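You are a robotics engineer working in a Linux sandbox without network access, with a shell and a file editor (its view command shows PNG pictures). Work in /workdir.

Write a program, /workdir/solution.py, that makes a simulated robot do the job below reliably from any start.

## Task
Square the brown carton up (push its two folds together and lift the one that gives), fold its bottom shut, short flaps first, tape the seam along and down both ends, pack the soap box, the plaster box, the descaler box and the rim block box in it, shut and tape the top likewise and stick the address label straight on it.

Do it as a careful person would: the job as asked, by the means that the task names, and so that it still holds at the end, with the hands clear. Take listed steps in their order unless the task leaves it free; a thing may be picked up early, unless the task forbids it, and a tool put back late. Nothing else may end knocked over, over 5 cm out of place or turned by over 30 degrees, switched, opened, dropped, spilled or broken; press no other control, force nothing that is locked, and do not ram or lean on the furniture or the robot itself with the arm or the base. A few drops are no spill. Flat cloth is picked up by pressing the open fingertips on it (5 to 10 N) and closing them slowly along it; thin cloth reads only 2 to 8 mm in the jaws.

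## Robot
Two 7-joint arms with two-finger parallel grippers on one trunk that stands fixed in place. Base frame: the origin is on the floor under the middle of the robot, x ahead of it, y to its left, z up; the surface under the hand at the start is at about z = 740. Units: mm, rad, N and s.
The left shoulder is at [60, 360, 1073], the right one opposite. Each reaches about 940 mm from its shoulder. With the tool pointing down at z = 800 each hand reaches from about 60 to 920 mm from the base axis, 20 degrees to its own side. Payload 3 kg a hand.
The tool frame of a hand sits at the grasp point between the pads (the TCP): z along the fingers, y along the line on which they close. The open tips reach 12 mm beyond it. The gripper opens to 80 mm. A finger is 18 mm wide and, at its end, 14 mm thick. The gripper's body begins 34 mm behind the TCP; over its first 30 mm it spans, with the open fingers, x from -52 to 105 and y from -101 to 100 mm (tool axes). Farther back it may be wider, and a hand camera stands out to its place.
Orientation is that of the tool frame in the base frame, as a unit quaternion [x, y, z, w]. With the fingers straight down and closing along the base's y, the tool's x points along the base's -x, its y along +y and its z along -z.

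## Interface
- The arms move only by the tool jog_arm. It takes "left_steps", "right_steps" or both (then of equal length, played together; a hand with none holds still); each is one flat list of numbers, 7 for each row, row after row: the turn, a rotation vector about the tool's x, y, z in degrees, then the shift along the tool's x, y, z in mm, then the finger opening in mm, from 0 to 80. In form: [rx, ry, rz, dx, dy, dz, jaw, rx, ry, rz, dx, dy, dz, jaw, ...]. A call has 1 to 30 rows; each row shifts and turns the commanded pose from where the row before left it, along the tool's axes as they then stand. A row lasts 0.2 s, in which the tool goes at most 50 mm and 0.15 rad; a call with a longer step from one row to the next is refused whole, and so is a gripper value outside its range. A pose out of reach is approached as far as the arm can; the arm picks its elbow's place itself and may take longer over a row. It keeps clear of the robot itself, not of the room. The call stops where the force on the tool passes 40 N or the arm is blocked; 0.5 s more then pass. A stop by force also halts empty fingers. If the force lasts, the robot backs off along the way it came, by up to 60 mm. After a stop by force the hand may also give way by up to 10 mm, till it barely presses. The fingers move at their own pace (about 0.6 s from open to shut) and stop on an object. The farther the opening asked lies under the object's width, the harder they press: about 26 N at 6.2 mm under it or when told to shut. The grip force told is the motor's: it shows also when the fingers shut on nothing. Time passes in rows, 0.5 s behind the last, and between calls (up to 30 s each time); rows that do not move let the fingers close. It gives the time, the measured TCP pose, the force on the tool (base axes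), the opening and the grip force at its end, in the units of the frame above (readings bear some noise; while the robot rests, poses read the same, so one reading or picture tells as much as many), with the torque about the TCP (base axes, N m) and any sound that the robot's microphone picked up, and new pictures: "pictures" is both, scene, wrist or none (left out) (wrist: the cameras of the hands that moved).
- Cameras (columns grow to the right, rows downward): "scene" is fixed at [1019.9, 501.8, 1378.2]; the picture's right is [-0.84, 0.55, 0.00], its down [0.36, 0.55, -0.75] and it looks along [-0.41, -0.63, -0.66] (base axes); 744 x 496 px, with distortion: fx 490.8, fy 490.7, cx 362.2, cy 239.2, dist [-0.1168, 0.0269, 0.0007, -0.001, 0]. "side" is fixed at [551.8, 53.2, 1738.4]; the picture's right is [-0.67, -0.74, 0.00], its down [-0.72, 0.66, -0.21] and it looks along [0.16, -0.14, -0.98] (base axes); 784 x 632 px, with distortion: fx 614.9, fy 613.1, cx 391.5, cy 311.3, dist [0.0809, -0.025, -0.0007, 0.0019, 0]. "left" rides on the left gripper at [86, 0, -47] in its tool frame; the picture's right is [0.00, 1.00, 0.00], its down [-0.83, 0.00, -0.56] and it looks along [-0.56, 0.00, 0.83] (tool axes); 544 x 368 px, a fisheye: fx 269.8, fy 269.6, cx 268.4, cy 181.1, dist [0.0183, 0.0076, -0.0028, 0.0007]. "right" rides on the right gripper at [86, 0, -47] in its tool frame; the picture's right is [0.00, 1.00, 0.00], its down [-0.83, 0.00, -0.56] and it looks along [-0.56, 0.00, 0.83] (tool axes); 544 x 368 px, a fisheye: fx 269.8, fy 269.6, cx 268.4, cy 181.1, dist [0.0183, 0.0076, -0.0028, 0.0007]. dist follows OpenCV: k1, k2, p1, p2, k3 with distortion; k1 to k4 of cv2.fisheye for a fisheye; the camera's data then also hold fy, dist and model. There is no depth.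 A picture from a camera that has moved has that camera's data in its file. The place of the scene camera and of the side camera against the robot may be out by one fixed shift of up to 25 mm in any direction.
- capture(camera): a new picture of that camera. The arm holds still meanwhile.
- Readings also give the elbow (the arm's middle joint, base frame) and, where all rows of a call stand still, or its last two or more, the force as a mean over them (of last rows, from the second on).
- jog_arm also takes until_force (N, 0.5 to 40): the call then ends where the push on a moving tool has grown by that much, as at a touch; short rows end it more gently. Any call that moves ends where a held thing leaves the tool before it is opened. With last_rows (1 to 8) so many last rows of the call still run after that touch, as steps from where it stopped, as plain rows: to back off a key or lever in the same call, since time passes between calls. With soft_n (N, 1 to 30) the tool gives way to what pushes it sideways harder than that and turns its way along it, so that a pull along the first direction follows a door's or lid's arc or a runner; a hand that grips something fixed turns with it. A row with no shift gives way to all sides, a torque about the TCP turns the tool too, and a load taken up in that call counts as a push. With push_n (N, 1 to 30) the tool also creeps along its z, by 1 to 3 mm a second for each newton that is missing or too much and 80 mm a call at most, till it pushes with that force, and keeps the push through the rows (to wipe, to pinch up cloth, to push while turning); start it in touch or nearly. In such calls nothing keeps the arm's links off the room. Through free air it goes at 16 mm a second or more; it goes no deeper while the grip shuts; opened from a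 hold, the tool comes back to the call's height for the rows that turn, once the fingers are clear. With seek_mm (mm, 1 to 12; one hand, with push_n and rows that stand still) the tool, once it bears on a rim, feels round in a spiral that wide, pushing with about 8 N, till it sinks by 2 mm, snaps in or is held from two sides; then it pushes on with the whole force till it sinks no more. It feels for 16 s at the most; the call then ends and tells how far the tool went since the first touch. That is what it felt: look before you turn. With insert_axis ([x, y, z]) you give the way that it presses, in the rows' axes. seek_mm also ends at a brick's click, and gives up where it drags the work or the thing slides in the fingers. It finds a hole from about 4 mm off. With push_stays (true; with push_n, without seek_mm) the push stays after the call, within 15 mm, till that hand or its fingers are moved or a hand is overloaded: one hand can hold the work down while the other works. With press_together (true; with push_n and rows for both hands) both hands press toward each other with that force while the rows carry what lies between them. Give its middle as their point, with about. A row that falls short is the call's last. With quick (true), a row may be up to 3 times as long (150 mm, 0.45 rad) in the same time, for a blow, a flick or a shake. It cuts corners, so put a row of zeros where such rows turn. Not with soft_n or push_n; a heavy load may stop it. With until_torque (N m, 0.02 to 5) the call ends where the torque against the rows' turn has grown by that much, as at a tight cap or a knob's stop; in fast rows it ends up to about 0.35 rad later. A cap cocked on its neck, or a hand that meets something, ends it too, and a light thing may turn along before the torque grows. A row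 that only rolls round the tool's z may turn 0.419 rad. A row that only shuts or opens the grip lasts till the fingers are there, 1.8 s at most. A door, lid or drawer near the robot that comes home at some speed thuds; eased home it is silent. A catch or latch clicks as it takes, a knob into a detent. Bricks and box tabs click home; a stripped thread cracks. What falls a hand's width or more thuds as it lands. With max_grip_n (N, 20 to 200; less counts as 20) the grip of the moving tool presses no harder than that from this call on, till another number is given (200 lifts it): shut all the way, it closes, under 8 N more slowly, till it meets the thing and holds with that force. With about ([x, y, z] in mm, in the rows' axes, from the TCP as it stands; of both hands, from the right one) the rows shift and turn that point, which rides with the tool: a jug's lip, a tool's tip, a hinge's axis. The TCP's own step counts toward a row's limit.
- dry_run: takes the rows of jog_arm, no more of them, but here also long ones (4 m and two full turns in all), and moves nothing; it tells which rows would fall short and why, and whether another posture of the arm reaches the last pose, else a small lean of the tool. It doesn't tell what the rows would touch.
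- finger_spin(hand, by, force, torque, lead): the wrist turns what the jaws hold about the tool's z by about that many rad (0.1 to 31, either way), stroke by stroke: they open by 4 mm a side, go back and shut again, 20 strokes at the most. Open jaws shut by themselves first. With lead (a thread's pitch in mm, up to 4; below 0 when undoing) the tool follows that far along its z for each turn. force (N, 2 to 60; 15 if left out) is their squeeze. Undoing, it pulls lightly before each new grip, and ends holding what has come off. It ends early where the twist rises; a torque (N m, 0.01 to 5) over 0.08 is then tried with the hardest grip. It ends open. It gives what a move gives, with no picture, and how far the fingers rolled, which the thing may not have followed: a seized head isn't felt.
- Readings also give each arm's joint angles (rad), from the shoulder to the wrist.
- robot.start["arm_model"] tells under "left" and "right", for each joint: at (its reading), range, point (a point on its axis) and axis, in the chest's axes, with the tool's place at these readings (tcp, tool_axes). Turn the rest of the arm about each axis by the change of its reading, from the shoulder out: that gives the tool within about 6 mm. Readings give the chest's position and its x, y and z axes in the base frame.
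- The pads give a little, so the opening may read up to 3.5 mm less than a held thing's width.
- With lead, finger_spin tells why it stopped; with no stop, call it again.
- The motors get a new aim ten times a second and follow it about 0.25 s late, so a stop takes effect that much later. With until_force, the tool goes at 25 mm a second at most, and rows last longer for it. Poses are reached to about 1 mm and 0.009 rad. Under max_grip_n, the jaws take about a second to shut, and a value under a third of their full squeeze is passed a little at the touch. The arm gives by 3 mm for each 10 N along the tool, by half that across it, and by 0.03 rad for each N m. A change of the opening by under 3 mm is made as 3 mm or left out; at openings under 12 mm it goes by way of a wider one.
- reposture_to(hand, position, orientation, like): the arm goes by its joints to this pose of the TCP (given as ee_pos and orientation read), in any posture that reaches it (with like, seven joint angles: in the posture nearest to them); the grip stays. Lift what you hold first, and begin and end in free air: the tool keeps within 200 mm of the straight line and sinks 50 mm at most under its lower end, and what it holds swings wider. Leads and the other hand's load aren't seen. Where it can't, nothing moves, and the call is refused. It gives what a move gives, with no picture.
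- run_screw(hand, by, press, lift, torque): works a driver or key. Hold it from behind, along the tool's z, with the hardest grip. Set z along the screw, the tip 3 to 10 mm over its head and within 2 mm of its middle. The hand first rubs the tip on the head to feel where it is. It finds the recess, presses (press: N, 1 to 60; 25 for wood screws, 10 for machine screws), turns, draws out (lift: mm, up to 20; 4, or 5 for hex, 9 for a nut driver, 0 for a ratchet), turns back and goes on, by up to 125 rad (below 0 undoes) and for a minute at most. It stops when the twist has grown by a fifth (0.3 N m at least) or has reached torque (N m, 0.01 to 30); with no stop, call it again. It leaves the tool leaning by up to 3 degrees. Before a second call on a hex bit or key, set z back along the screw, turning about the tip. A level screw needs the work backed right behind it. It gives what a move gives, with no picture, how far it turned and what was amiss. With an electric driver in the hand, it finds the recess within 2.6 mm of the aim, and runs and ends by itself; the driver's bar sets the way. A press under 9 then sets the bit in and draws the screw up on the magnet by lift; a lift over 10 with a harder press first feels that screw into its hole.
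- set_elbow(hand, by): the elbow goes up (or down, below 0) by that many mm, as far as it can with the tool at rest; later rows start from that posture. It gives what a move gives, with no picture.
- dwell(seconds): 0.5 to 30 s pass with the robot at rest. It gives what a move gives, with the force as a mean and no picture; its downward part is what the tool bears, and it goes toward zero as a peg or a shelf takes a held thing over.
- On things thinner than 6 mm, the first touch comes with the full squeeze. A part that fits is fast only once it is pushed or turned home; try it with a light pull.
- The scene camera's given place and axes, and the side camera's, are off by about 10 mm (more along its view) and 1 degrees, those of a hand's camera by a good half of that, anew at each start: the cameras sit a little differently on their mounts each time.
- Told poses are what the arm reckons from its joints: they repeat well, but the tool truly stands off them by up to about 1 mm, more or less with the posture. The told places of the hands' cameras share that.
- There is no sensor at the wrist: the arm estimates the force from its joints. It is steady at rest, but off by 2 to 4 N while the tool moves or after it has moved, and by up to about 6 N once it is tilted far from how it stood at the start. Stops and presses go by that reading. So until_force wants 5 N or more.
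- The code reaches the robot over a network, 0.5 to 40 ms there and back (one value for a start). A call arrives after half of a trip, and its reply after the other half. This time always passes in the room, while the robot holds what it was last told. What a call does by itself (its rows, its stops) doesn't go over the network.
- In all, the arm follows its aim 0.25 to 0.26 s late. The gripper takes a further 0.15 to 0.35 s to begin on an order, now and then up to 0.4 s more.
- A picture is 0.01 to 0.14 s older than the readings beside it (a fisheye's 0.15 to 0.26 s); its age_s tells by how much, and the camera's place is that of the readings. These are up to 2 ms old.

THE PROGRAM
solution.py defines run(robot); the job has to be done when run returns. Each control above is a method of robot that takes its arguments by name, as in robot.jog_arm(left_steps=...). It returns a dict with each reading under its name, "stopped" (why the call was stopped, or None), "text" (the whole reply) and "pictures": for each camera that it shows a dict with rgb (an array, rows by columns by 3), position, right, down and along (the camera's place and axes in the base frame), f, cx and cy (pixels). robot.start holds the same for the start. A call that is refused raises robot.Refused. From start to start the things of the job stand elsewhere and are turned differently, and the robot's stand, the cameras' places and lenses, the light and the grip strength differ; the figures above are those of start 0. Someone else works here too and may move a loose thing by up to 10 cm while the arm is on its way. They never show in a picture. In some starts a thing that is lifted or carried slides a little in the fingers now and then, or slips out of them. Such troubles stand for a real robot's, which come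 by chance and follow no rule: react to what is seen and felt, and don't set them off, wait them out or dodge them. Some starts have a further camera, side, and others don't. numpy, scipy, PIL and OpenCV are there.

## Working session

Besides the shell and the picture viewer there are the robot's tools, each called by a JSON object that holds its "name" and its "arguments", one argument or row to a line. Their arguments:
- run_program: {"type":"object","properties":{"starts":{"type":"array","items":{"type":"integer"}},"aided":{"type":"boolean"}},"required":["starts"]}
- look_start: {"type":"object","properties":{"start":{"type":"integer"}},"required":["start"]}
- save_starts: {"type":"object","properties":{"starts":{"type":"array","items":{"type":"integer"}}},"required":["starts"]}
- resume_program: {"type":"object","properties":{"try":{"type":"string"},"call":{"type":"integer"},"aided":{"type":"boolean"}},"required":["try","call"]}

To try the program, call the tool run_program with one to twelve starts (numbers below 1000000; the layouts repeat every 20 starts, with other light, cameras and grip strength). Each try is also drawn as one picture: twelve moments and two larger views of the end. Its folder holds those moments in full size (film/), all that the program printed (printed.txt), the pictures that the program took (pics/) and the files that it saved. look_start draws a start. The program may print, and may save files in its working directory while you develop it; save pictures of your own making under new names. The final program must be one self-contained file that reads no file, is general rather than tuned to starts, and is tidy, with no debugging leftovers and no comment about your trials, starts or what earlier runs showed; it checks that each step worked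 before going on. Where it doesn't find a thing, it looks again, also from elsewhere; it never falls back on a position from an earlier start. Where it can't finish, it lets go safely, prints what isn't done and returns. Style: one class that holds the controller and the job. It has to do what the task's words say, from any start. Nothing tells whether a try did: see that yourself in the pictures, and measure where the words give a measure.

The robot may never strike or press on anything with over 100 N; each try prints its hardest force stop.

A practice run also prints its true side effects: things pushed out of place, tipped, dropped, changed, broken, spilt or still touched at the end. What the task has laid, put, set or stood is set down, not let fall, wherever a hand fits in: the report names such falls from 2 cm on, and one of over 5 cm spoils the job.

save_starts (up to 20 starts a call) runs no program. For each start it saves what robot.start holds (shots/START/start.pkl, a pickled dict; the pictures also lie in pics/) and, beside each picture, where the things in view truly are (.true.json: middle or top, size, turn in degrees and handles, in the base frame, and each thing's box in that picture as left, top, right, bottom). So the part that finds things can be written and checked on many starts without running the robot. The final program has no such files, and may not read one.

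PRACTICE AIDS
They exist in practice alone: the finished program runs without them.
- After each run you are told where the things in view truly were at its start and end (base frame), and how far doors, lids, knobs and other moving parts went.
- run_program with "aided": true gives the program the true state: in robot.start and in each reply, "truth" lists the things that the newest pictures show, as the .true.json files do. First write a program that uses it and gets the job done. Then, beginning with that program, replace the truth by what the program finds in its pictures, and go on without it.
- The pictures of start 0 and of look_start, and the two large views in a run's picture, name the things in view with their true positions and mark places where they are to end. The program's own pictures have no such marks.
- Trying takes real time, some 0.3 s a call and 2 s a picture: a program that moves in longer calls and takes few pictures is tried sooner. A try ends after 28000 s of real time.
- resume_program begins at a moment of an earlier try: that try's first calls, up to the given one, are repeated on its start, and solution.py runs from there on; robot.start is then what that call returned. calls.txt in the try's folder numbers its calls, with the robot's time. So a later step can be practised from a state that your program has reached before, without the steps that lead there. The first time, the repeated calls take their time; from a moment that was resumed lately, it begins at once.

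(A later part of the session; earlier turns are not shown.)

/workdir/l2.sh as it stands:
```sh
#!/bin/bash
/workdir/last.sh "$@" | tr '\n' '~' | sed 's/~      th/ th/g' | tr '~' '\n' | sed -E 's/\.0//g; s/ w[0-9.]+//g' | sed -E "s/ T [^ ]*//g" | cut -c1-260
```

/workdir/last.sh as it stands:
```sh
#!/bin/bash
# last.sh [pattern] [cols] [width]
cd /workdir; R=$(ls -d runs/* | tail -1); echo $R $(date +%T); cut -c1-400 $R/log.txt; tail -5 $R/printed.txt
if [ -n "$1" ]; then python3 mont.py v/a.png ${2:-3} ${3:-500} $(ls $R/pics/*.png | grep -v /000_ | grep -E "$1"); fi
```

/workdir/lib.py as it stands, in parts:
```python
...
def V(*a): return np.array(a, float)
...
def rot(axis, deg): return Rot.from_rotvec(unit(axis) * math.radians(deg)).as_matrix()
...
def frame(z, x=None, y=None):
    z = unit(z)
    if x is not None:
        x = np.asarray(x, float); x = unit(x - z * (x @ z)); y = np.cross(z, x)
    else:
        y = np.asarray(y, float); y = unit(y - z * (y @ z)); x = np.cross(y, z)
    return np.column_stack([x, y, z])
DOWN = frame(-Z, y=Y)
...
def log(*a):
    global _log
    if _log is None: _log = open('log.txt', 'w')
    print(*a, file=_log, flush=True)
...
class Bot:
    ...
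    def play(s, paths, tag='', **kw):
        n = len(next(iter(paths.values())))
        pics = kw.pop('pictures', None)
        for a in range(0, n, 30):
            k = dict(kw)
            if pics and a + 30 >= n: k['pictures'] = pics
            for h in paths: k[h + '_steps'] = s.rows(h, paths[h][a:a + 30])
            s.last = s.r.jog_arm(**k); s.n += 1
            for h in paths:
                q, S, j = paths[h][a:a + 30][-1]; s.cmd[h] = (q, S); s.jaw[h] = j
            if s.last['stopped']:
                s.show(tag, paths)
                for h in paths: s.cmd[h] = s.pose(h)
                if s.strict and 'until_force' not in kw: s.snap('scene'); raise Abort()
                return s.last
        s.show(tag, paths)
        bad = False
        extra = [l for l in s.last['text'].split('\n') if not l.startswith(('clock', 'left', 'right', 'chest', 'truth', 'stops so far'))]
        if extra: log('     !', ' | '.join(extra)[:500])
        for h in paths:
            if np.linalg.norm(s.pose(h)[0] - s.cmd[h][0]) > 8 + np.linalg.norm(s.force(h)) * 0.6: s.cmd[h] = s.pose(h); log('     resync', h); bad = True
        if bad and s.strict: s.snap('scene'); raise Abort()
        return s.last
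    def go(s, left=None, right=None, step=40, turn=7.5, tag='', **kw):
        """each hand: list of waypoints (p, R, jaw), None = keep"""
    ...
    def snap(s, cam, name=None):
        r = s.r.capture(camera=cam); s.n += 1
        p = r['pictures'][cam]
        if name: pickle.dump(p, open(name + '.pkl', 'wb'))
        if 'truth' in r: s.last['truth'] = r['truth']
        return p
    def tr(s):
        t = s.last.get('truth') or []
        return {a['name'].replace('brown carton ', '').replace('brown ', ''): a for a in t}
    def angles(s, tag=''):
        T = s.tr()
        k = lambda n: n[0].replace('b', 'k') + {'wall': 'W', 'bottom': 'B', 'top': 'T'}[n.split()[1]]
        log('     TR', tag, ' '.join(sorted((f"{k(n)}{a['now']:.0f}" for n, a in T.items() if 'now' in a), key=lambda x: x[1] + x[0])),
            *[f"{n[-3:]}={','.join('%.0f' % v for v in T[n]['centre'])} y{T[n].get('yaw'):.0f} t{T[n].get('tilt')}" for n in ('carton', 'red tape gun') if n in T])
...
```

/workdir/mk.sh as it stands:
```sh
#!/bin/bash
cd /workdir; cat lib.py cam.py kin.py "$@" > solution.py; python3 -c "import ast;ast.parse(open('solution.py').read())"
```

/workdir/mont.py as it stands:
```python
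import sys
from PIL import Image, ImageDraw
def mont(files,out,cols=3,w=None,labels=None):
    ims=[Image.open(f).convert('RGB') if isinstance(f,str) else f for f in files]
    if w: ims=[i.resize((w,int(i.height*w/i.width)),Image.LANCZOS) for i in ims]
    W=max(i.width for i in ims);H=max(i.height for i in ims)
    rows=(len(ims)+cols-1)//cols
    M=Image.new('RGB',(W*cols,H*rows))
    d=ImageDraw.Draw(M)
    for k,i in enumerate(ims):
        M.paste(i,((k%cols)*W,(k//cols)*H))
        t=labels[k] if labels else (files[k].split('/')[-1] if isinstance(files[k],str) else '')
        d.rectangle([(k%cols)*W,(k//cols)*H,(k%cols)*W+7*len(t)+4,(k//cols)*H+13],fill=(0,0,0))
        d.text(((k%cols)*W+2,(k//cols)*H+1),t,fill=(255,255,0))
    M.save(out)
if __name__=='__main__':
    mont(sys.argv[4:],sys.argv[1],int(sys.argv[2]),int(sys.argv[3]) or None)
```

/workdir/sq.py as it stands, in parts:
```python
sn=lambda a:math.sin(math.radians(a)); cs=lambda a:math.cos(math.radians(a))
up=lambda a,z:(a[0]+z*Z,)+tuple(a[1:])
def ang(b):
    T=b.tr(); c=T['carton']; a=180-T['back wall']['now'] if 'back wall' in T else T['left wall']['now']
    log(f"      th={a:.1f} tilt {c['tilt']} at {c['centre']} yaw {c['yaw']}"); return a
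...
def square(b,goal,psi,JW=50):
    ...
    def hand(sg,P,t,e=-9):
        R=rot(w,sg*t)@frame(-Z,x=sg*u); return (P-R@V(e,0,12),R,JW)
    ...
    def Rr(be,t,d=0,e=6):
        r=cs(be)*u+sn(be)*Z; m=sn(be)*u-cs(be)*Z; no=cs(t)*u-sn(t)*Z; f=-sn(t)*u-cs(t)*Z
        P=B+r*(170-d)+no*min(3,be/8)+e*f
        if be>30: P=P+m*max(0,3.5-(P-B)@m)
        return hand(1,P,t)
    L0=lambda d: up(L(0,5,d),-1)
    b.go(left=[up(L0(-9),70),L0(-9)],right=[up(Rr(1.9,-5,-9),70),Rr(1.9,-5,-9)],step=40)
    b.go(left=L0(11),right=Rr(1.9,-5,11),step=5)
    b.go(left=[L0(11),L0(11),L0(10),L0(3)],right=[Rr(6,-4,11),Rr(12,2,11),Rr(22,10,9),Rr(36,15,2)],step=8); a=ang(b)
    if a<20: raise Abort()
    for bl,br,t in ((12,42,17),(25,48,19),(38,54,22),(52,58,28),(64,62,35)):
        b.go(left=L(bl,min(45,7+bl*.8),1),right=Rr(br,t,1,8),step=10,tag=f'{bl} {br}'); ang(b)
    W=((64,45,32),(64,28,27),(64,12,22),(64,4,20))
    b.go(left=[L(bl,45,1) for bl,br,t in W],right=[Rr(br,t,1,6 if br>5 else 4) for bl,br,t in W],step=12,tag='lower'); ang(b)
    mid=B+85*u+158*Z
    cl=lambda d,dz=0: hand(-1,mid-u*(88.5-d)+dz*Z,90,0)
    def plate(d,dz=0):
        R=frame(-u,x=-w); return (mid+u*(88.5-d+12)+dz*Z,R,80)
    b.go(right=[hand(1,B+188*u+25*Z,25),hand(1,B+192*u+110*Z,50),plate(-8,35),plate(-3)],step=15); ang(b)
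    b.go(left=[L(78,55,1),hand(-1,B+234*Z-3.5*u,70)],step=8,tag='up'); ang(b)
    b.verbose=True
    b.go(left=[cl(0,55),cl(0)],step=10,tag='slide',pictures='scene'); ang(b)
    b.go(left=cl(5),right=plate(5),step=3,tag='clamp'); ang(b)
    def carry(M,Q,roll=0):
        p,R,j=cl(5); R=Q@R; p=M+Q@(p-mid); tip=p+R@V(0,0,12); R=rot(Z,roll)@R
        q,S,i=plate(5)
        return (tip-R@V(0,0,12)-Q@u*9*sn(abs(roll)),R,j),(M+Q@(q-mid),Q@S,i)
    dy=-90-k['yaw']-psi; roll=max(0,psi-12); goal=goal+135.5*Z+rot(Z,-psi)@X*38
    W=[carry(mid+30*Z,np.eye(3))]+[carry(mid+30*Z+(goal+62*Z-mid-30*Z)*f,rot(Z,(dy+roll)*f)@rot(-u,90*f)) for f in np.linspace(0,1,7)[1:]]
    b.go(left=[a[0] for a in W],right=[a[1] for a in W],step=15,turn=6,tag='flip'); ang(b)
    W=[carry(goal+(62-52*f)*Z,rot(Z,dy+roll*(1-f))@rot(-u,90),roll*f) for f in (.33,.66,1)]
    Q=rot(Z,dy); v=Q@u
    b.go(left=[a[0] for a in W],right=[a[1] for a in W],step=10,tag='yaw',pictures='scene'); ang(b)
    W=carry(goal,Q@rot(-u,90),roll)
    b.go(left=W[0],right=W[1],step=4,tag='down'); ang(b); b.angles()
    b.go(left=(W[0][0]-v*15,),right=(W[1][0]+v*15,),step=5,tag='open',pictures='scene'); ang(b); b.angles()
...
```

```bash
cd /workdir; ./l2.sh 'scene|side' 3 500
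```

```text
runs/023_start8 23:21:05
[ 681.  -208.5  740. ] [ 0.91354546 -0.40673664 -0.        ]
[2] 64s  | l 700,-19,1079 F 0.1,2.1,-3.6 | r 663,-398,1080 F -0.1,1.5,-0.5
[3] 67s over | l 487,-152,1037 F 0,0.8,0.6 q 0.3,0.4,0.7,1.8,-0.4,1,-0.9 | r 863,-260,1050 F 0.1,-0.2,0.5 q -0,1,0.5,0.6,-0.5,1.5,-0.9
[4] 69s  | l 490,-153,977 F -2.3,2,0.3 q 0.3,0.5,0.6,1.8,-0.4,0.9,-0.8 | r 860,-259,990 F -0.4,0.3,0.5 q -0.1,1,0.5,0.9,-0.5,1.3,-0.8
     TR  fB0 kB0 lB1 rB0 lT0 rT1 kW98 lW82 rW82 ton=725,-134,876 y156 t90
[5] 70s ph10 | l 514,-164,976 F -4.8,3.9,0.4 q 0.3,0.6,0.6,1.7,-0.5,0.9,-0.8 | r 835,-249,989 F 3.2,-1.9,0 q -0.1,0.9,0.5,1.1,-0.5,1.2,-0.8
     TR  fB0 kB0 lB15 rB11 lT0 rT1 kW89 lW91 rW91 ton=712,-127,877 y157 t90
[6] 71s ph30 | l 528,-171,973 err -2,-1,1/1 F -6.5,3.7,2.9 q 0.4,0.6,0.6,1.6,-0.5,0.9,-0.9 | r 821,-242,986 err 2,-1,1/0 F 6.8,-1.5,1 q -0.2,0.8,0.5,1.2,-0.5,1.1,-0.8
     TR  fB0 kB0 lB27 rB23 lT0 rT1 kW86 lW94 rW94 ton=708,-126,876 y159 t90
[7] 72s ph60 | l 547,-179,957 err -1,-1,3/1 F -6.8,4.4,3.8 q 0.4,0.7,0.6,1.5,-0.5,0.9,-0.9 | r 804,-234,970 err 2,-1,2/0 F 6.5,-1.9,3.2 q -0.2,0.8,0.6,1.3,-0.5,1.1,-0.7
     TR  fB-2 kB-2 lB56 rB55 lT0 rT1 kW86 lW94 rW94 ton=708,-125,876 y160 t90
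[8] 74s ph90 | l 556,-183,935 err -1,-2,5/1 F -6.7,2.3,7.9 q 0.4,0.7,0.6,1.5,-0.5,0.9,-0.9 | r 796,-231,948 err 2,-1,4/0 F 4.6,-1.3,6.2 q -0.2,0.8,0.5,1.4,-0.5,1,-0.7
     TR  fB-1 kB-2 lB84 rB84 lT0 rT1 kW88 lW92 rW92 ton=710,-127,876 y160 t90
[9] 75s ph110 | l 555,-182,922 err 2,-2,4/1 F -0.6,-0.6,5.8 q 0.4,0.7,0.5,1.5,-0.5,0.9,-0.9 | r 797,-231,936 err 0,1,4/0 F -0.5,0.3,6.8 q -0.2,0.8,0.5,1.4,-0.5,1,-0.7
     TR  fB-1 kB-4 lB99 rB105 lT0 rT1 kW88 lW92 rW92 ton=710,-126,876 y160 t90
[10] 76s ph130 | l 548,-178,914 err 3,-2,3/1 F 4.2,-0.8,4 q 0.4,0.7,0.5,1.6,-0.5,0.8,-0.8 | r 804,-233,927 err -0,2,3/0 F -2.3,3.9,5.8 q -0.2,0.8,0.5,1.4,-0.5,1,-0.7
     TR  fB-1 kB-3 lB114 rB125 lT0 rT1 kW91 lW89 rW89 ton=717,-128,876 y159 t90
[12] 79s out | l 501,-157,1037 F -1.9,2,-1.7 q 0.3,0.4,0.7,1.7,-0.4,1,-0.9 | r 850,-254,1050 F 0.2,0.1,-0.2 q -0.1,0.9,0.5,0.8,-0.5,1.4,-0.9
     TR  fB-1 kB-1 lB58 rB64 fT0 lT0 kW93 lW87 rW87 ton=720,-132,876 y159 t90
[ 684.5 -211.   740. ] [ 0.93358043 -0.35836795 -0.        ]
     TR  fB-1 kB-1 lB58 rB64 fT0 lT0 kW93 lW87 rW87 ton=720,-132,876 y159 t90
[14] 82s over | l 741,-64,1061 F 0,2.9,-1.2 q 0.2,1.1,0.7,0.5,-0.1,1.5,-1.4 | r 629,-360,1062 F -0.1,0.6,0.9 q -1.1,0,1,2.1,0.6,0.9,-1.7
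[15] 83s  | l 727,-101,981 F 0.4,2.7,-2 q 0.2,1.1,0.7,0.8,-0.1,1.2,-1.4 | r 643,-322,981 F 0.3,-0.1,0.9 q -1,0.3,1,2.2,0.4,0.7,-1.6
     TR  fB-1 kB-1 lB58 rB64 fT0 kT1 kW93 lW87 rW87 ton=720,-132,876 y159 t90
[16] 85s ph10 | l 721,-119,982 err 3,4,0/0 F 3.6,11.9,-3.8 q 0.2,1.1,0.7,0.8,-0.1,1.3,-1.4 | r 652,-303,982 err 1,-5,0/0 F -2.9,-8.5,0.9 q -0.9,0.3,1,2.2,0.4,0.6,-1.5
     TR  fB4 kB5 lB58 rB64 fT0 kT1 kW90 lW90 rW90 ton=718,-131,876 y159 t90
[17] 86s ph30 STOP:stopped in row 3 (left hand): the force on the tool passed i | l 725,-118,980 err 13,21,3/1 F 2.3,4.9,-4 q 0.3,1.1,0.7,0.7,-0.1,1.3,-1.4 | r 656,-303,978 err -1,-21,1/1 F -1.5,-2.4,1 q -0.9,0.3,1,2.1,0.3,0.6,-1.5
ABORT
```

```bash
cd /workdir
cat > fl.py <<'E'
def cframe(b):
    T=b.tr()
    a=rot(Z,T['carton']['yaw'])@X
    if a[0]<0: a=-a
    if 'back wall' in T: c=(V(*T['carton']['centre'])+V(*T['back wall']['centre']))/2
    else: c=V(*T['inside']['centre'])
    c[2]=740; return c,a,np.cross(Z,a)
def short_flaps(b,c,a,n,rim,top=134):
    def H(sg,x,z):
        R=rot(n,-8)@frame(-Z,x=n); j=80 if sg<0 else 36
        return (c+a*sg*(120-x)+Z*(rim-4+z)+sg*(j/2+14)*(rot(n,-8)@a)-R@V(26,0,12),R,j)
    def arc(ph): 
        return (50*sn(ph)-3.5*cs(ph),50*cs(ph)+3.5*sn(ph)) if ph<=90 else (50*sn(ph),(50*sn(ph)-14)*cs(ph)/sn(ph)+3.5/sn(ph))
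    b.go(left=[up(b.cmd['left'],0),H(-1,-20,110)],right=[up(b.cmd['right'],0),H(1,-20,110)],tag='over')
    b.go(left=H(-1,-20,55),right=H(1,-20,55),step=20); b.angles()
    for ph in ((10,30,60,90),(110,120),(top,)):
        b.go(left=[H(-1,*arc(p)) for p in ph],right=[H(1,*arc(p)) for p in ph],step=8,tag=f'ph{ph}'); b.angles()
    b.snap('scene')
    b.go(left=[H(-1,*arc(90)),H(-1,20,45),H(-1,-10,110)],right=[H(1,*arc(90)),H(1,20,45),H(1,-10,110)],step=12,tag='out',pictures='scene'); b.angles()
def long_flaps(b,c,a,n,rim):
    def H(sg,x,z,t,off=0):
        R=rot(a,-sg*t)@frame(-Z,x=n); return (c+off*a+n*sg*(85-x)+Z*(rim+z)-R@V(-9*sg,0,12),R,40)
    pol=lambda ph,r:(r*sn(ph)-3.5*cs(ph),r*cs(ph)+3.5*sn(ph))
    RA=rot(a,30)@frame(-Z,x=n)
    A=lambda y,z:(c+n*y+Z*(rim+z)-RA@V(-9,0,12),RA,80)
    b.go(left=[H(1,-70,170,30,-90),H(1,-50,120,55,-40)],tag='left out')
    b.go(right=[A(5,130),A(5,50)],step=25,tag='A over'); b.angles()
    b.go(right=A(-8,-1),step=6,tag='A down',pictures='scene'); b.angles()
    b.go(left=H(1,-15,78,55,-40),step=20,tag='B near'); b.angles()
    for ph,r in ((10,74),(25,66),(40,58),(58,50)):
        b.go(left=H(1,*pol(ph,r),55,-40),step=5,tag=f'B{ph}'); b.angles()
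    b.snap('scene')
    b.go(right=[A(-8,30),A(-15,110),H(-1,-50,125,35),H(-1,-35,70,35)],step=15,tag='A out',pictures='scene'); b.angles()
    b.go(left=H(1,*pol(58,50),40,-20),right=H(-1,*pol(0,65),35),step=8); b.angles()
    for ph,pl,r in ((30,60,58),(60,70,52),(80,80,50),(92,92,50)):
        b.go(left=H(1,*pol(pl,50),35,-20),right=H(-1,*pol(ph,r),35),step=6,tag=f'ph{ph}'); b.angles()
    b.snap('scene')
    b.go(left=[H(1,*pol(60,50),35,-20),H(1,0,60,35,-20),H(1,-40,130,35,-20)],right=[H(-1,*pol(60,50),35),H(-1,0,60,35),H(-1,-40,130,35)],step=12,tag='out',pictures='scene'); b.angles()
E
cat > e10.py <<'E'
def main(robot):
    b = Bot(robot)
    b.snap("scene")
    square(b,V(686,-175,740),20)
    c,a,n=cframe(b); log(c,a)
    b.go(left=(c+n*180+Z*340-a*60,rot(a,-40)@frame(-Z,x=n-a)),right=(c-n*180+Z*340+a*60,rot(a,40)@frame(-Z,x=n)))
    short_flaps(b,c,a,n,186)
    b.snap('side'); c,a,n=cframe(b); log(c,a); b.angles()
    long_flaps(b,c,a,n,186)
    b.snap('side'); b.angles()
E
sed -i 's/roll=max(0,psi-12)/roll=min(psi,14)/; s/    b.verbose=True\n//' sq.py; sed -i '/b.verbose=True/d' sq.py; ./mk.sh sq.py fl.py e10.py
```

```text
(no output)
```

{"name": "resume_program", "arguments": {
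  "try": "018_start8",
  "call": 11,
  "aided": true
}}

```text
start 8: the program ran to its end; ended at 47 s after 14 calls; force stops 1, the hardest at 49 N; side effects: supplies is still touched; picture: runs/024_start8/film.png
truly, at the start (base frame, mm): brown carton middle [760.0, -165.0, 742.0], turned -90.0 degrees; soap box middle [770.0, 40.0, 755.0], turned -87.0 degrees; brown carton inside top [715.0, -165.0, 828.0], turned -90.0 degrees; plaster box middle [770.0, 165.0, 753.0], turned -94.0 degrees; descaler box middle [675.0, 40.0, 757.0], turned -92.0 degrees; rim block box middle [675.0, 165.0, 756.0], turned -85.0 degrees; address label middle [895.0, 70.0, 815.0], turned -90.0 degrees; brown carton back bottom flap middle [666.0, -335.0, 752.0], turned to 0.0 degrees (shut 90.0, open 0.0); brown carton right bottom flap middle [670.0, -370.0, 745.0], turned to -0.0 degrees (shut 90.0, open 0.0); brown carton back wall middle [760.0, -335.0, 752.0], turned to 178.0 degrees (shut 90.0, open 0.0); brown carton front bottom flap middle [666.0, -165.0, 742.0], turned to 0.0 degrees (shut 90.0, open 0.0); brown carton right wall middle [760.0, -370.0, 745.0], turned to 2.0 degrees (shut 90.0, open 0.0); brown carton left bottom flap middle [670.0, -130.0, 749.0], turned to 0.0 degrees (shut 90.0, open 0.0); brown carton left wall middle [760.0, -130.0, 749.0], turned to 2.0 degrees (shut 90.0, open 0.0); label feeder middle [921.0, 70.0, 777.0], turned -90.0 degrees; brown carton back top flap middle [854.0, -335.0, 752.0], turned to 0.0 degrees (shut 90.0, open 0.0)
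truly, at the end (base frame, mm): brown carton middle [657.0, -275.0, 842.0], turned -95.0 degrees; soap box middle [770.0, 40.0, 755.0], turned -87.0 degrees; plaster box middle [770.0, 165.0, 753.0], turned -94.0 degrees; descaler box middle [675.0, 40.0, 757.0], turned -92.0 degrees; rim block box middle [675.0, 165.0, 756.0], turned -85.0 degrees; address label middle [895.0, 70.0, 815.0], turned -90.0 degrees; brown carton left wall middle [656.0, -294.0, 944.0], turned to 55.9 degrees (shut 90.0, open 0.0); brown carton back wall middle [642.0, -447.0, 844.0], turned to 124.1 degrees (shut 90.0, open 0.0); brown carton left top flap middle [745.0, -303.0, 944.0], turned to 0.0 degrees (shut 90.0, open 0.0); brown carton left bottom flap middle [566.0, -286.0, 944.0], turned to 0.0 degrees (shut 90.0, open 0.0); brown carton back top flap middle [735.0, -456.0, 844.0], turned to 0.0 degrees (shut 90.0, open 0.0); brown carton back bottom flap middle [548.0, -439.0, 844.0], turned to 0.0 degrees (shut 90.0, open 0.0); brown carton front top flap middle [751.0, -284.0, 842.0], turned to 0.1 degrees (shut 90.0, open 0.0); brown carton front bottom flap middle [564.0, -266.0, 842.0], turned to 0.1 degrees (shut 90.0, open 0.0); red tape gun middle [784.0, -586.0, 769.0], turned 10.0 degrees
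truly, parts that move: brown carton back bottom flap turns from 90 (shut) to 0 (open) degrees: 0 at the start, 0 to 0 on the way, 0 at the end; brown carton right bottom flap turns from 90 (shut) to 0 (open) degrees: -0 at the start, -0 to -0 on the way, -0 at the end; brown carton back wall turns from 90 (shut) to 0 (open) degrees: 178 at the start, 53.2 to 178 on the way, 124.1 at the end; brown carton front bottom flap turns from 90 (shut) to 0 (open) degrees: 0 at the start, 0 to 0.1 on the way, 0.1 at the end; brown carton right wall turns from 90 (shut) to 0 (open) degrees: 2 at the start, 2 to 126.8 on the way, 73.5 at the end; brown carton left bottom flap turns from 90 (shut) to 0 (open) degrees: 0 at the start, 0 to 0 on the way, 0 at the end; brown carton left wall turns from 90 (shut) to 0 (open) degrees: 2 at the start, 2 to 126.8 on the way, 55.9 at the end; brown carton back top flap turns from 90 (shut) to 0 (open) degrees: 0 at the start, 0 to 0 on the way, 0 at the end
```

```bash
cd /workdir; ./l2.sh 'scene' 3 500 | tail -n +14
```

```text
ABORT
```

```bash
cd /workdir; ./l2.sh | tail -n 7; python3 mont.py v/a.png 3 500 runs/024_start8/film/0[5-9]* runs/024_start8/film/10*
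```

```text
[8] 32s 52 58 | l 670,-133,936 err 1,0,2/0 F -0.5,4.4,-4.3 | r 648,-395,886 F 0.1,-2,-0.9 th=110.4 tilt 51 at [662, -221, 837] yaw -95
[9] 34s 64 62 | l 667,-175,963 err 1,1,2/0 F 1.1,5.8,-3 | r 648,-385,889 err 0,2,1/0 F 1.2,-2,-1.1 th=126.8 tilt 65 at [661, -239, 849] yaw -95
[10] 38s lower | l 667,-175,964 err 1,1,3/0 F -0.8,5.4,-0.4 | r 640,-474,761 F -0.3,-2.1,0.3 th=69.7 tilt 64 at [661, -240, 850] yaw -95
[11] 43s  | r 640,-481,903 err 0,2,1/0 F -0.2,-0.7,0.2 th=62.9 tilt 63 at [661, -242, 850] yaw -95
[12] 46s up | l 664,-268,986 err 7,9,13/1 F 3,21.8,14.2 th=73.5 tilt 74 at [654, -308, 858] yaw -95
[13] 47s slide STOP:stopped in row 3 (left hand): the force on the tool passed i | l 666,-269,983 err 9,11,81/8 F 1.6,2.6,-4.4
ABORT
```

View /workdir/v/a.png

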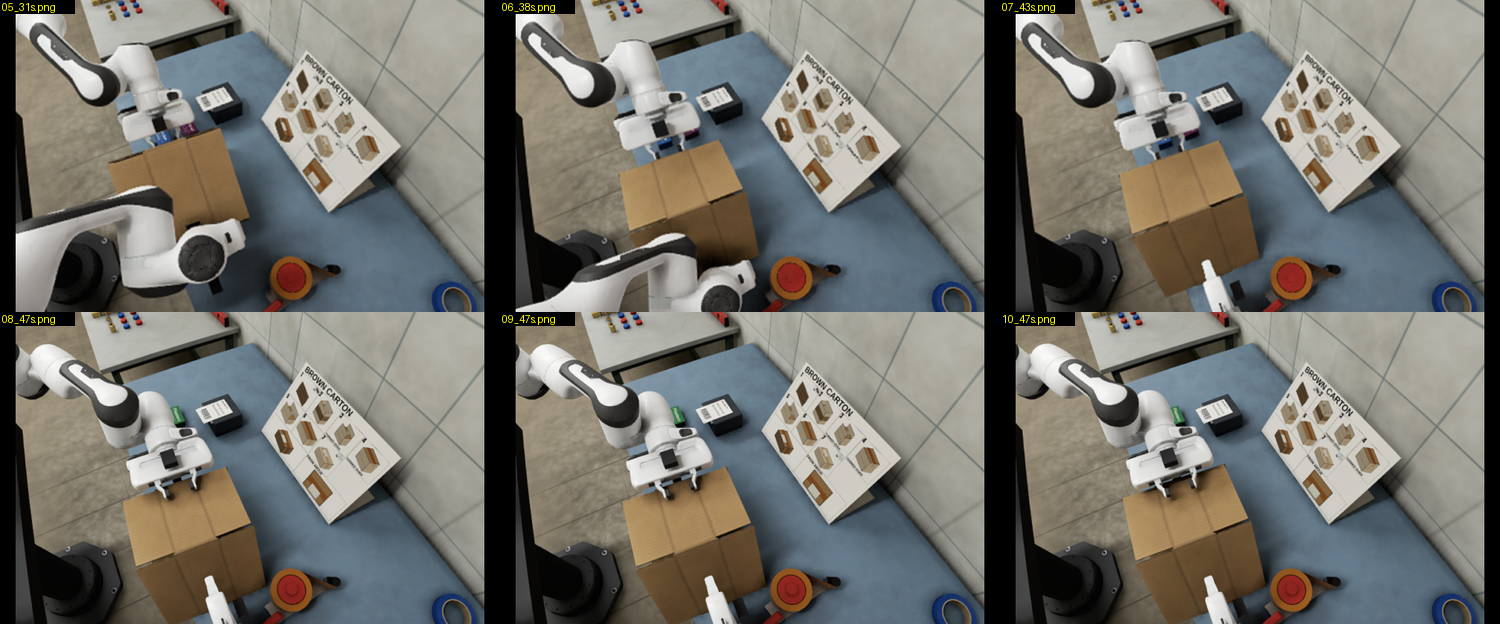

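```bash
cd /workdir
python3 - <<'E'
s=open('sq.py').read()
a=s.index("    W=((64,45,32)"); e=s.index("    b.go(left=cl(5)")
s=s[:a]+'''    W=((62,45,32),(58,28,27),(53,12,22),(48,4,20))
    b.go(left=[L(bl,45,0) for bl,br,t in W],right=[Rr(br,t,1,6 if br>5 else 4) for bl,br,t in W],step=12,tag='lower'); ang(b)
    mid=B+85*u+155*Z
    cl=lambda d,dz=0: hand(-1,mid-u*(88.5-d)+dz*Z,90,0)
    def plate(d,dz=0):
        R=frame(-u,x=-w); return (mid+u*(88.5-d+12)+dz*Z,R,80)
    cot=lambda a:cs(a)/sn(a)
    b.go(left=[L(44,45,-4),L(42,50,-18),cl(-185,15),cl(-170)],right=[hand(1,B+188*u+25*Z,25),hand(1,B+192*u+110*Z,50),plate(-8,35),plate(60)],step=15); ang(b)
    for W in ((52,60,70),(80,90)):
        b.go(left=[cl(-164*cot(a)) for a in W],right=[plate(101*cot(a)-3) for a in W],step=10,tag='up'); ang(b)
'''+s[e:]
s=s.replace('@X*38','@X*35')
open('sq.py','w').write(s)
E
./mk.sh sq.py fl.py e10.py
```

```text
(no output)
```

{"name": "resume_program", "arguments": {
  "try": "018_start8",
  "call": 11,
  "aided": true
}}

```text
start 8: the program ran to its end; ended at 49 s after 14 calls; force stops 1, the hardest at 40 N; side effects: supplies right is still touched; supplies left is still touched; picture: runs/025_start8/film.png
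truly, at the start (base frame, mm): brown carton middle [760.0, -165.0, 742.0], turned -90.0 degrees; soap box middle [770.0, 40.0, 755.0], turned -87.0 degrees; brown carton inside top [715.0, -165.0, 828.0], turned -90.0 degrees; plaster box middle [770.0, 165.0, 753.0], turned -94.0 degrees; descaler box middle [675.0, 40.0, 757.0], turned -92.0 degrees; rim block box middle [675.0, 165.0, 756.0], turned -85.0 degrees; address label middle [895.0, 70.0, 815.0], turned -90.0 degrees; brown carton back bottom flap middle [666.0, -335.0, 752.0], turned to 0.0 degrees (shut 90.0, open 0.0); brown carton right bottom flap middle [670.0, -370.0, 745.0], turned to -0.0 degrees (shut 90.0, open 0.0); brown carton back wall middle [760.0, -335.0, 752.0], turned to 178.0 degrees (shut 90.0, open 0.0); brown carton front bottom flap middle [666.0, -165.0, 742.0], turned to 0.0 degrees (shut 90.0, open 0.0); brown carton right wall middle [760.0, -370.0, 745.0], turned to 2.0 degrees (shut 90.0, open 0.0); brown carton left bottom flap middle [670.0, -130.0, 749.0], turned to 0.0 degrees (shut 90.0, open 0.0); brown carton left wall middle [760.0, -130.0, 749.0], turned to 2.0 degrees (shut 90.0, open 0.0); label feeder middle [921.0, 70.0, 777.0], turned -90.0 degrees; brown carton back top flap middle [854.0, -335.0, 752.0], turned to 0.0 degrees (shut 90.0, open 0.0)
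truly, at the end (base frame, mm): brown carton middle [670.0, -242.0, 742.0], turned -96.0 degrees; soap box middle [770.0, 40.0, 755.0], turned -87.0 degrees; brown carton inside top [626.0, -237.0, 828.0], turned -96.0 degrees; plaster box middle [770.0, 165.0, 753.0], turned -94.0 degrees; descaler box middle [675.0, 40.0, 757.0], turned -92.0 degrees; rim block box middle [675.0, 165.0, 756.0], turned -85.0 degrees; address label middle [895.0, 70.0, 815.0], turned -90.0 degrees; brown carton back wall middle [656.0, -367.0, 860.0], turned to 137.9 degrees (shut 90.0, open 0.0); brown carton left wall middle [676.0, -184.0, 802.0], turned to 42.1 degrees (shut 90.0, open 0.0); brown carton right wall middle [650.0, -425.0, 799.0], turned to 42.1 degrees (shut 90.0, open 0.0); brown carton left top flap middle [766.0, -193.0, 802.0], turned to 0.2 degrees (shut 90.0, open 0.0); brown carton back top flap middle [750.0, -377.0, 860.0], turned to 0.0 degrees (shut 90.0, open 0.0); brown carton right bottom flap middle [561.0, -415.0, 799.0], turned to 0.0 degrees (shut 90.0, open 0.0); brown carton left bottom flap middle [587.0, -174.0, 802.0], turned to 0.2 degrees (shut 90.0, open 0.0); brown carton right top flap middle [740.0, -434.0, 799.0], turned to 0.0 degrees (shut 90.0, open 0.0); brown carton back bottom flap middle [563.0, -357.0, 860.0], turned to 0.0 degrees (shut 90.0, open 0.0)
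truly, parts that move: brown carton back bottom flap turns from 90 (shut) to 0 (open) degrees: 0 at the start, 0 to 0 on the way, 0 at the end; brown carton right bottom flap turns from 90 (shut) to 0 (open) degrees: -0 at the start, -0 to -0 on the way, 0 at the end; brown carton back wall turns from 90 (shut) to 0 (open) degrees: 178 at the start, 53.2 to 178 on the way, 137.9 at the end; brown carton front bottom flap turns from 90 (shut) to 0 (open) degrees: 0 at the start, 0 to 0.1 on the way, 0.1 at the end; brown carton right wall turns from 90 (shut) to 0 (open) degrees: 2 at the start, 2 to 126.8 on the way, 42.1 at the end; brown carton left bottom flap turns from 90 (shut) to 0 (open) degrees: 0 at the start, 0 to 0.2 on the way, 0.2 at the end; brown carton left wall turns from 90 (shut) to 0 (open) degrees: 2 at the start, 2 to 126.8 on the way, 42.1 at the end; brown carton back top flap turns from 90 (shut) to 0 (open) degrees: 0 at the start, 0 to 0 on the way, 0 at the end
```

```bash
cd /workdir; ./l2.sh 'scene' 3 500 | tail -n +9
```

```text
[9] 34s 64 62 | l 667,-175,963 err 1,0,2/0 F 1.4,6.1,-2.4 | r 648,-386,889 F 1,-2.1,-1.1 th=126.8 tilt 65 at [661, -239, 849] yaw -95
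[10] 38s lower | l 671,-120,927 err 0,-0,3/0 F -0.7,2.3,-1.8 | r 640,-473,760 F -0.1,-1.1,1.2 th=53.1 tilt 48 at [664, -212, 832] yaw -95
[11] 44s  | l 672,-110,901 err 0,0,3/0 F 0.1,4.8,-3.2 | r 646,-418,899 F -0.4,0,1 th=42.9 tilt 0 at [668, -160, 742] yaw -95
[12] 47s up | l 671,-208,902 err 9,12,3/4 F 4.5,29.1,2.6 | r 642,-457,899 err 0,-12,1/2 F -0.3,-19.6,3.6 th=43.2 tilt 0 at [670, -202, 742] yaw -96
[13] 49s up STOP:stopped in row 7 (left hand): the force on the tool passed i | l 672,-255,901 err 15,24,3/8 F -0.8,2.2,-0.3 | r 640,-497,899 err 1,-15,1/4 F 1.2,-2.4,-0.5
ABORT
```

```bash
cd /workdir
python3 - <<'E'
s=open('sq.py').read()
a=s.index("    W=((62,45,32)"); e=s.index("    mid=B+85*u")
s=s[:a]+'''    W=((64,45,32,55),(64,28,27,68),(64,12,22,80),(64,4,20,90))
    b.go(left=[L(bl,tl,0) for bl,br,t,tl in W],right=[Rr(br,t,1,6 if br>5 else 4) for bl,br,t,tl in W],step=12,tag='lower'); ang(b)
'''+s[e:]
a=s.index("    b.go(left=[L(44,45,-4)"); e=s.index("        b.go(left=[cl(-164*cot")
s=s[:a]+'''    b.go(left=[cl(-103,35),cl(-164*cot(63))],step=10,tag='slide'); ang(b)
    b.go(right=[hand(1,B+188*u+25*Z,25),hand(1,B+192*u+110*Z,50),plate(-8,35),plate(101*cot(63)-5)],step=15); ang(b)
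    for W in ((70,),(80,90)):
'''+s[e:]
open('sq.py','w').write(s)
E
./mk.sh sq.py fl.py e10.py
```

```text
(no output)
```

{"name": "resume_program", "arguments": {
  "try": "018_start8",
  "call": 11,
  "aided": true
}}

```text
start 8: the program ran to its end; ended at 68 s after 26 calls; force stops 0; side effects: supplies left bottom is still touched; supplies right bottom is still touched; picture: runs/026_start8/film.png
truly, at the start (base frame, mm): brown carton middle [760.0, -165.0, 742.0], turned -90.0 degrees; soap box middle [770.0, 40.0, 755.0], turned -87.0 degrees; brown carton inside top [715.0, -165.0, 828.0], turned -90.0 degrees; plaster box middle [770.0, 165.0, 753.0], turned -94.0 degrees; descaler box middle [675.0, 40.0, 757.0], turned -92.0 degrees; rim block box middle [675.0, 165.0, 756.0], turned -85.0 degrees; address label middle [895.0, 70.0, 815.0], turned -90.0 degrees; brown carton back bottom flap middle [666.0, -335.0, 752.0], turned to 0.0 degrees (shut 90.0, open 0.0); brown carton right bottom flap middle [670.0, -370.0, 745.0], turned to -0.0 degrees (shut 90.0, open 0.0); brown carton back wall middle [760.0, -335.0, 752.0], turned to 178.0 degrees (shut 90.0, open 0.0); brown carton front bottom flap middle [666.0, -165.0, 742.0], turned to 0.0 degrees (shut 90.0, open 0.0); brown carton right wall middle [760.0, -370.0, 745.0], turned to 2.0 degrees (shut 90.0, open 0.0); brown carton left bottom flap middle [670.0, -130.0, 749.0], turned to 0.0 degrees (shut 90.0, open 0.0); brown carton left wall middle [760.0, -130.0, 749.0], turned to 2.0 degrees (shut 90.0, open 0.0); label feeder middle [921.0, 70.0, 777.0], turned -90.0 degrees; brown carton back top flap middle [854.0, -335.0, 752.0], turned to 0.0 degrees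 (shut 90.0, open 0.0)
truly, at the end (base frame, mm): brown carton middle [729.0, -99.0, 877.0], turned 161.0 degrees; soap box middle [770.0, 40.0, 755.0], turned -87.0 degrees; brown carton inside top [700.0, -181.0, 921.0], turned 161.0 degrees; plaster box middle [770.0, 165.0, 753.0], turned -94.0 degrees; descaler box middle [675.0, 40.0, 757.0], turned -92.0 degrees; rim block box middle [675.0, 165.0, 756.0], turned -85.0 degrees; address label middle [895.0, 70.0, 815.0], turned -90.0 degrees; brown carton left bottom flap middle [790.0, -211.0, 962.0], turned to 27.3 degrees (shut 90.0, open 0.0); brown carton right bottom flap middle [593.0, -144.0, 963.0], turned to 22.5 degrees (shut 90.0, open 0.0); brown carton right wall middle [578.0, -138.0, 876.0], turned to 85.4 degrees (shut 90.0, open 0.0); brown carton left wall middle [808.0, -219.0, 877.0], turned to 85.4 degrees (shut 90.0, open 0.0); brown carton back bottom flap middle [658.0, -258.0, 971.0], turned to 0.0 degrees (shut 90.0, open 0.0); brown carton front bottom flap middle [728.0, -99.0, 971.0], turned to 0.1 degrees (shut 90.0, open 0.0); brown carton back wall middle [658.0, -258.0, 877.0], turned to 94.6 degrees (shut 90.0, open 0.0); brown carton right top flap middle [580.0, -138.0, 787.0], turned to 1.3 degrees (shut 90.0, open 0.0); brown carton left top flap middle [808.0, -220.0, 787.0], turned to 0.0 degrees (shut 90.0, open 0.0)
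truly, parts that move: brown carton back bottom flap turns from 90 (shut) to 0 (open) degrees: 0 at the start, 0 to 0 on the way, 0 at the end; brown carton right bottom flap turns from 90 (shut) to 0 (open) degrees: -0 at the start, -0 to 22.5 on the way, 22.5 at the end; brown carton back wall turns from 90 (shut) to 0 (open) degrees: 178 at the start, 53.4 to 178 on the way, 94.6 at the end; brown carton front bottom flap turns from 90 (shut) to 0 (open) degrees: 0 at the start, 0 to 0.1 on the way, 0.1 at the end; brown carton right wall turns from 90 (shut) to 0 (open) degrees: 2 at the start, 2 to 126.6 on the way, 85.4 at the end; brown carton left bottom flap turns from 90 (shut) to 0 (open) degrees: 0 at the start, 0 to 27.3 on the way, 27.3 at the end; brown carton left wall turns from 90 (shut) to 0 (open) degrees: 2 at the start, 2 to 126.6 on the way, 85.4 at the end; brown carton back top flap turns from 90 (shut) to 0 (open) degrees: 0 at the start, -1.4 to 0 on the way, -0.7 at the end
```

```bash
cd /workdir; ./l2.sh 'scene' 3 500 | tail -n +10 | sed -E 's/ ton=.*//'
```

```text
[10] 38s lower | l 666,-177,953 err 1,0,3/1 F 0.6,3.1,-4.6 | r 641,-473,761 F 0.2,-1.6,0.2 th=69.6 tilt 66 at [660, -239, 852] yaw -95
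[11] 40s slide | l 665,-196,901 err 1,0,2/0 F 1.2,3.1,-3 th=64.2 tilt 64 at [660, -237, 851] yaw -95
[12] 46s  | r 644,-432,900 F -0.9,-1,0.7 th=63.3 tilt 63 at [659, -240, 850] yaw -95
[13] 47s up | l 663,-220,901 err 1,0,2/0 F 3.5,8.7,-3.4 | r 643,-446,900 err 1,-0,2/0 F 0.6,-1.7,5.3 th=67.9 tilt 68 at [658, -255, 854] yaw -95
[14] 49s up | l 658,-279,901 err 1,-0,2/0 F 0.1,5.2,-1.7 | r 640,-482,900 F 0.4,-2,3.9 th=87.2 tilt 87 at [655, -295, 863] yaw -95
[15] 50s clamp | l 660,-280,901 err 4,4,3/0 F -0.9,15,-3.1 | r 640,-480,900 err 1,-5,1/0 F -0.3,-12.5,3.1 th=89.7 tilt 90 at [657, -293, 863] yaw -96
[16] 55s flip | l 732,-86,940 err 3,6,3/1 F 2.9,11.7,-3.1 | r 709,-287,936 err -0,-5,-1/0 F -1,-10.9,-3.2 th=85.7 tilt 87 at [705, -98, 933] yaw 175
[17] 56s yaw | l 753,-89,888 err 4,5,2/1 F 5,12.9,-3.8 | r 685,-280,886 err -1,-3,0/1 F -4.3,-8.2,3.6 th=86.1 tilt 90 at [726, -96, 887] yaw 161
[18] 58s down | l 753,-89,878 err 4,5,2/0 F 5.6,12.1,-3.3 | r 686,-280,876 err -1,-4,1/1 F -2.1,-8.7,5.1 th=86.1 tilt 90 at [727, -97, 879] yaw 161
     TR  fB0 kB0 lB0 fT1 kT-1 lT0 kW94 lW86 rW86
[19] 59s open | l 755,-81,877 F 2,2.2,-4.8 | r 682,-289,876 F 0.2,0.7,0.3 th=84.7 tilt 90 at [727, -98, 876] yaw 161
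     TR  fB0 kB0 lB0 fT1 kT-1 lT0 kW95 lW85 rW85
[20] 60s away | l 760,-66,1027 F 2.5,2.6,-5.4 | r 676,-303,1026 err 0,2,1/0 F -0.5,0.5,-0.6 th=84.7 tilt 90 at [727, -98, 876] yaw 161
     TR  fB0 kB0 lB0 rB0 fT1 kT-1 kW95 lW85 rW85
[ 691.5 -177.   740. ] [ 0.94551858 -0.32556815 -0.        ]
[22] 62s  | l 693,13,1081 F 0.4,2.7,-1 | r 689,-365,1081 err -0,2,1/0 F 0,0.5,-1.2
[23] 65s over | l 499,-139,1039 err 0,-1,3/0 F -1.5,2.4,-0.1 | r 844,-254,1050 err -0,3,1/0 F 0.2,0.2,-0.7
[24] 66s  | l 498,-140,983 err -0,-2,2/1 F -1.8,1.1,0.3 | r 844,-255,995 err 0,2,2/0 F 0.9,0,1.6
     TR  fB0 kB0 lB0 rB0 lT0 rT1 kW95 lW85 rW85
[25] 68s ph(10, 30, 60, 90) | l 532,-152,977 err -32,9,47/1 F -8.3,2.2,2.5 | r 806,-243,985 err 28,-9,43/0 F 6,-2.2,0.9
     resync left
     resync right
ABORT
```

```bash
cd /workdir; tail -6 runs/026_start8/calls.txt; sed -i "s/        if bad and s.strict: s.snap('scene'); raise Abort()/        if bad and s.strict: log([l[:300] for l in s.last['text'].split('\\\\n') if not l.startswith('truth')][:30]); s.snap('scene'); raise Abort()/" lib.py; grep -n "if bad and" lib.py; tail -5 runs/026_start8/log.txt; grep -n "stops so far" -r runs/*/log.txt | head -3
```

```text
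32 60.0 s capture
33 62.5 s jog_arm
34 65.2 s jog_arm
35 66.4 s jog_arm
36 68.3 s jog_arm
37 68.3 s capture
81:        if bad and s.strict: log([l[:300] for l in s.last['text'].split('\n') if not l.startswith('truth')][:30]); s.snap('scene'); raise Abort()
     TR  fB0 kB0 lB0 rB0 lT0 rT1 kW95 lW85 rW85 ton=727,-98,876 y161 t90
[25] 68s ph(10, 30, 60, 90) | l 532,-152,977 err -32,9,47/1 F -8.3,2.2,2.5 w79.2 | r 806,-243,985 err 28,-9,43/0 F 6.0,-2.2,0.9 w34.6
     resync left
     resync right
ABORT
runs/005_start8/log.txt:27:     ! stops so far: 1, the hardest at 43 N
runs/005_start8/log.txt:34:     ! stops so far: 2, the hardest at 43 N
runs/005_start8/log.txt:37:     ! stops so far: 2, the hardest at 43 N
```

```bash
cd /workdir; cat > e10.py <<'E'
def main(robot):
    b = Bot(robot); b.jaw={'left':80,'right':36}
    c=V(691.5,-177,740); a=V(.9455,-.3256,0); n=np.cross(Z,a)
    short_flaps(b,c,a,n,186,skip=True)
    b.snap('side'); c,a,n=cframe(b); log(c,a); b.angles()
    long_flaps(b,c,a,n,186)
    b.snap('side'); b.angles()
E
sed -i 's/rim,top=134):/rim,top=134,skip=False):/; s/^    b.go(left=\[up(b.cmd/    if not skip: b.go(left=[up(b.cmd/' fl.py;  ./mk.sh sq.py fl.py e10.py
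```

```text
(no output)
```

{"name": "resume_program", "arguments": {
  "try": "026_start8",
  "call": 35,
  "aided": true
}}

```text
start 8: the program ran to its end; ended at 69 s after 3 calls; force stops 0; side effects: supplies left bottom is still touched; supplies right bottom is still touched; picture: runs/027_start8/film.png
truly, at the start (base frame, mm): brown carton middle [760.0, -165.0, 742.0], turned -90.0 degrees; soap box middle [770.0, 40.0, 755.0], turned -87.0 degrees; brown carton inside top [715.0, -165.0, 828.0], turned -90.0 degrees; plaster box middle [770.0, 165.0, 753.0], turned -94.0 degrees; descaler box middle [675.0, 40.0, 757.0], turned -92.0 degrees; rim block box middle [675.0, 165.0, 756.0], turned -85.0 degrees; address label middle [895.0, 70.0, 815.0], turned -90.0 degrees; brown carton back bottom flap middle [666.0, -335.0, 752.0], turned to 0.0 degrees (shut 90.0, open 0.0); brown carton right bottom flap middle [670.0, -370.0, 745.0], turned to -0.0 degrees (shut 90.0, open 0.0); brown carton back wall middle [760.0, -335.0, 752.0], turned to 178.0 degrees (shut 90.0, open 0.0); brown carton front bottom flap middle [666.0, -165.0, 742.0], turned to 0.0 degrees (shut 90.0, open 0.0); brown carton right wall middle [760.0, -370.0, 745.0], turned to 2.0 degrees (shut 90.0, open 0.0); brown carton left bottom flap middle [670.0, -130.0, 749.0], turned to 0.0 degrees (shut 90.0, open 0.0); brown carton left wall middle [760.0, -130.0, 749.0], turned to 2.0 degrees (shut 90.0, open 0.0); label feeder middle [921.0, 70.0, 777.0], turned -90.0 degrees; brown carton back top flap middle [854.0, -335.0, 752.0], turned to 0.0 degrees (shut 90.0, open 0.0)
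truly, at the end (base frame, mm): brown carton middle [728.0, -99.0, 877.0], turned 161.0 degrees; soap box middle [770.0, 40.0, 755.0], turned -87.0 degrees; brown carton inside top [699.0, -181.0, 922.0], turned 161.0 degrees; plaster box middle [770.0, 165.0, 753.0], turned -94.0 degrees; descaler box middle [675.0, 40.0, 757.0], turned -92.0 degrees; rim block box middle [675.0, 165.0, 756.0], turned -85.0 degrees; address label middle [895.0, 70.0, 815.0], turned -90.0 degrees; brown carton left bottom flap middle [789.0, -210.0, 963.0], turned to 26.4 degrees (shut 90.0, open 0.0); brown carton right bottom flap middle [593.0, -145.0, 963.0], turned to 24.3 degrees (shut 90.0, open 0.0); brown carton right wall middle [577.0, -138.0, 876.0], turned to 84.7 degrees (shut 90.0, open 0.0); brown carton left wall middle [807.0, -218.0, 878.0], turned to 84.7 degrees (shut 90.0, open 0.0); brown carton back bottom flap middle [656.0, -257.0, 971.0], turned to 0.0 degrees (shut 90.0, open 0.0); brown carton front bottom flap middle [727.0, -99.0, 971.0], turned to -0.2 degrees (shut 90.0, open 0.0); brown carton back wall middle [656.0, -257.0, 877.0], turned to 95.3 degrees (shut 90.0, open 0.0); brown carton right top flap middle [578.0, -139.0, 786.0], turned to 1.3 degrees (shut 90.0, open 0.0); brown carton left top flap middle [808.0, -218.0, 788.0], turned to 0.0 degrees (shut 90.0, open 0.0)
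truly, parts that move: brown carton back bottom flap turns from 90 (shut) to 0 (open) degrees: 0 at the start, 0 to 0 on the way, 0 at the end; brown carton right bottom flap turns from 90 (shut) to 0 (open) degrees: -0 at the start, -0 to 24.3 on the way, 24.3 at the end; brown carton back wall turns from 90 (shut) to 0 (open) degrees: 178 at the start, 53.4 to 178 on the way, 95.3 at the end; brown carton front bottom flap turns from 90 (shut) to 0 (open) degrees: 0 at the start, -0.2 to 0.1 on the way, -0.2 at the end; brown carton right wall turns from 90 (shut) to 0 (open) degrees: 2 at the start, 2 to 126.6 on the way, 84.7 at the end; brown carton left bottom flap turns from 90 (shut) to 0 (open) degrees: 0 at the start, 0 to 26.4 on the way, 26.4 at the end; brown carton left wall turns from 90 (shut) to 0 (open) degrees: 2 at the start, 2 to 126.6 on the way, 84.7 at the end; brown carton back top flap turns from 90 (shut) to 0 (open) degrees: 0 at the start, -1.4 to 0 on the way, -0.7 at the end
```

```bash
cd /workdir; cat runs/027_start8/log.txt | cut -c1-1500 | sed -E 's/ ton=.*//'
```

```text
[1] 67s  | l 498,-138,982 F -0.1,0.6,1.2 w79.9 | r 844,-257,993 F 0.5,0.4,1.5 w35.6
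     TR  fB0 kB0 lB0 rB0 lT0 rT1 kW95 lW85 rW85
[2] 69s ph(10, 30, 60, 90) | l 532,-151,974 err -33,10,44/0 F -7.2,2.9,2.0 w79.2 | r 806,-244,984 err 28,-10,42/0 F 5.3,-1.8,0.8 w34.6
     resync left
     resync right
['clock: 69.0', 'left_ee_pos: [531.5, -150.7, 974.2]', 'left_orientation: [0.814, 0.576, 0.042, 0.058]', 'left_ft_force: [-7.2, 2.9, 2.0]', 'left_torque: [-0.33, -0.27, -0.12]', 'left_gripper_width: 79.2', 'left_finger_force: 0.1', 'left_joint angles: [0.321, 0.562, 0.614, 1.674, -0.487, 0.92, -0.785]', 'left_elbow: [259.2, 243.9, 1304.0]', 'left hand out of reach, approached as far as the arm can: row 7 (row 7: the arm would meet the other arm; short by 6.0 mm and 0.0 rad)', 'right_ee_pos: [805.6, -244.2, 983.8]', 'right_orientation: [0.814, 0.576, 0.042, 0.058]', 'right_ft_force: [5.3, -1.8, 0.8]', 'right_torque: [0.08, 0.04, -0.15]', 'right_gripper_width: 34.6', 'right_finger_force: 0.1', 'right_joint angles: [0.246, 0.667, -0.106, 1.358, -0.002, 0.993, 2.077]', 'right_elbow: [314.1, -305.0, 1271.2]', "left joints allow a turn about the tool's z of: [3.142, -3.142]", "right joints allow a turn about the tool's z of: [0.0, -6.109]", 'chest position: [-0.1, -0.0, 1072.9]', 'chest axes: [[1.0, 0.0, 0.0], [0.0, 1.0, 0.0], [0.0, 0.0, 1.0]]']
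ABORT
```

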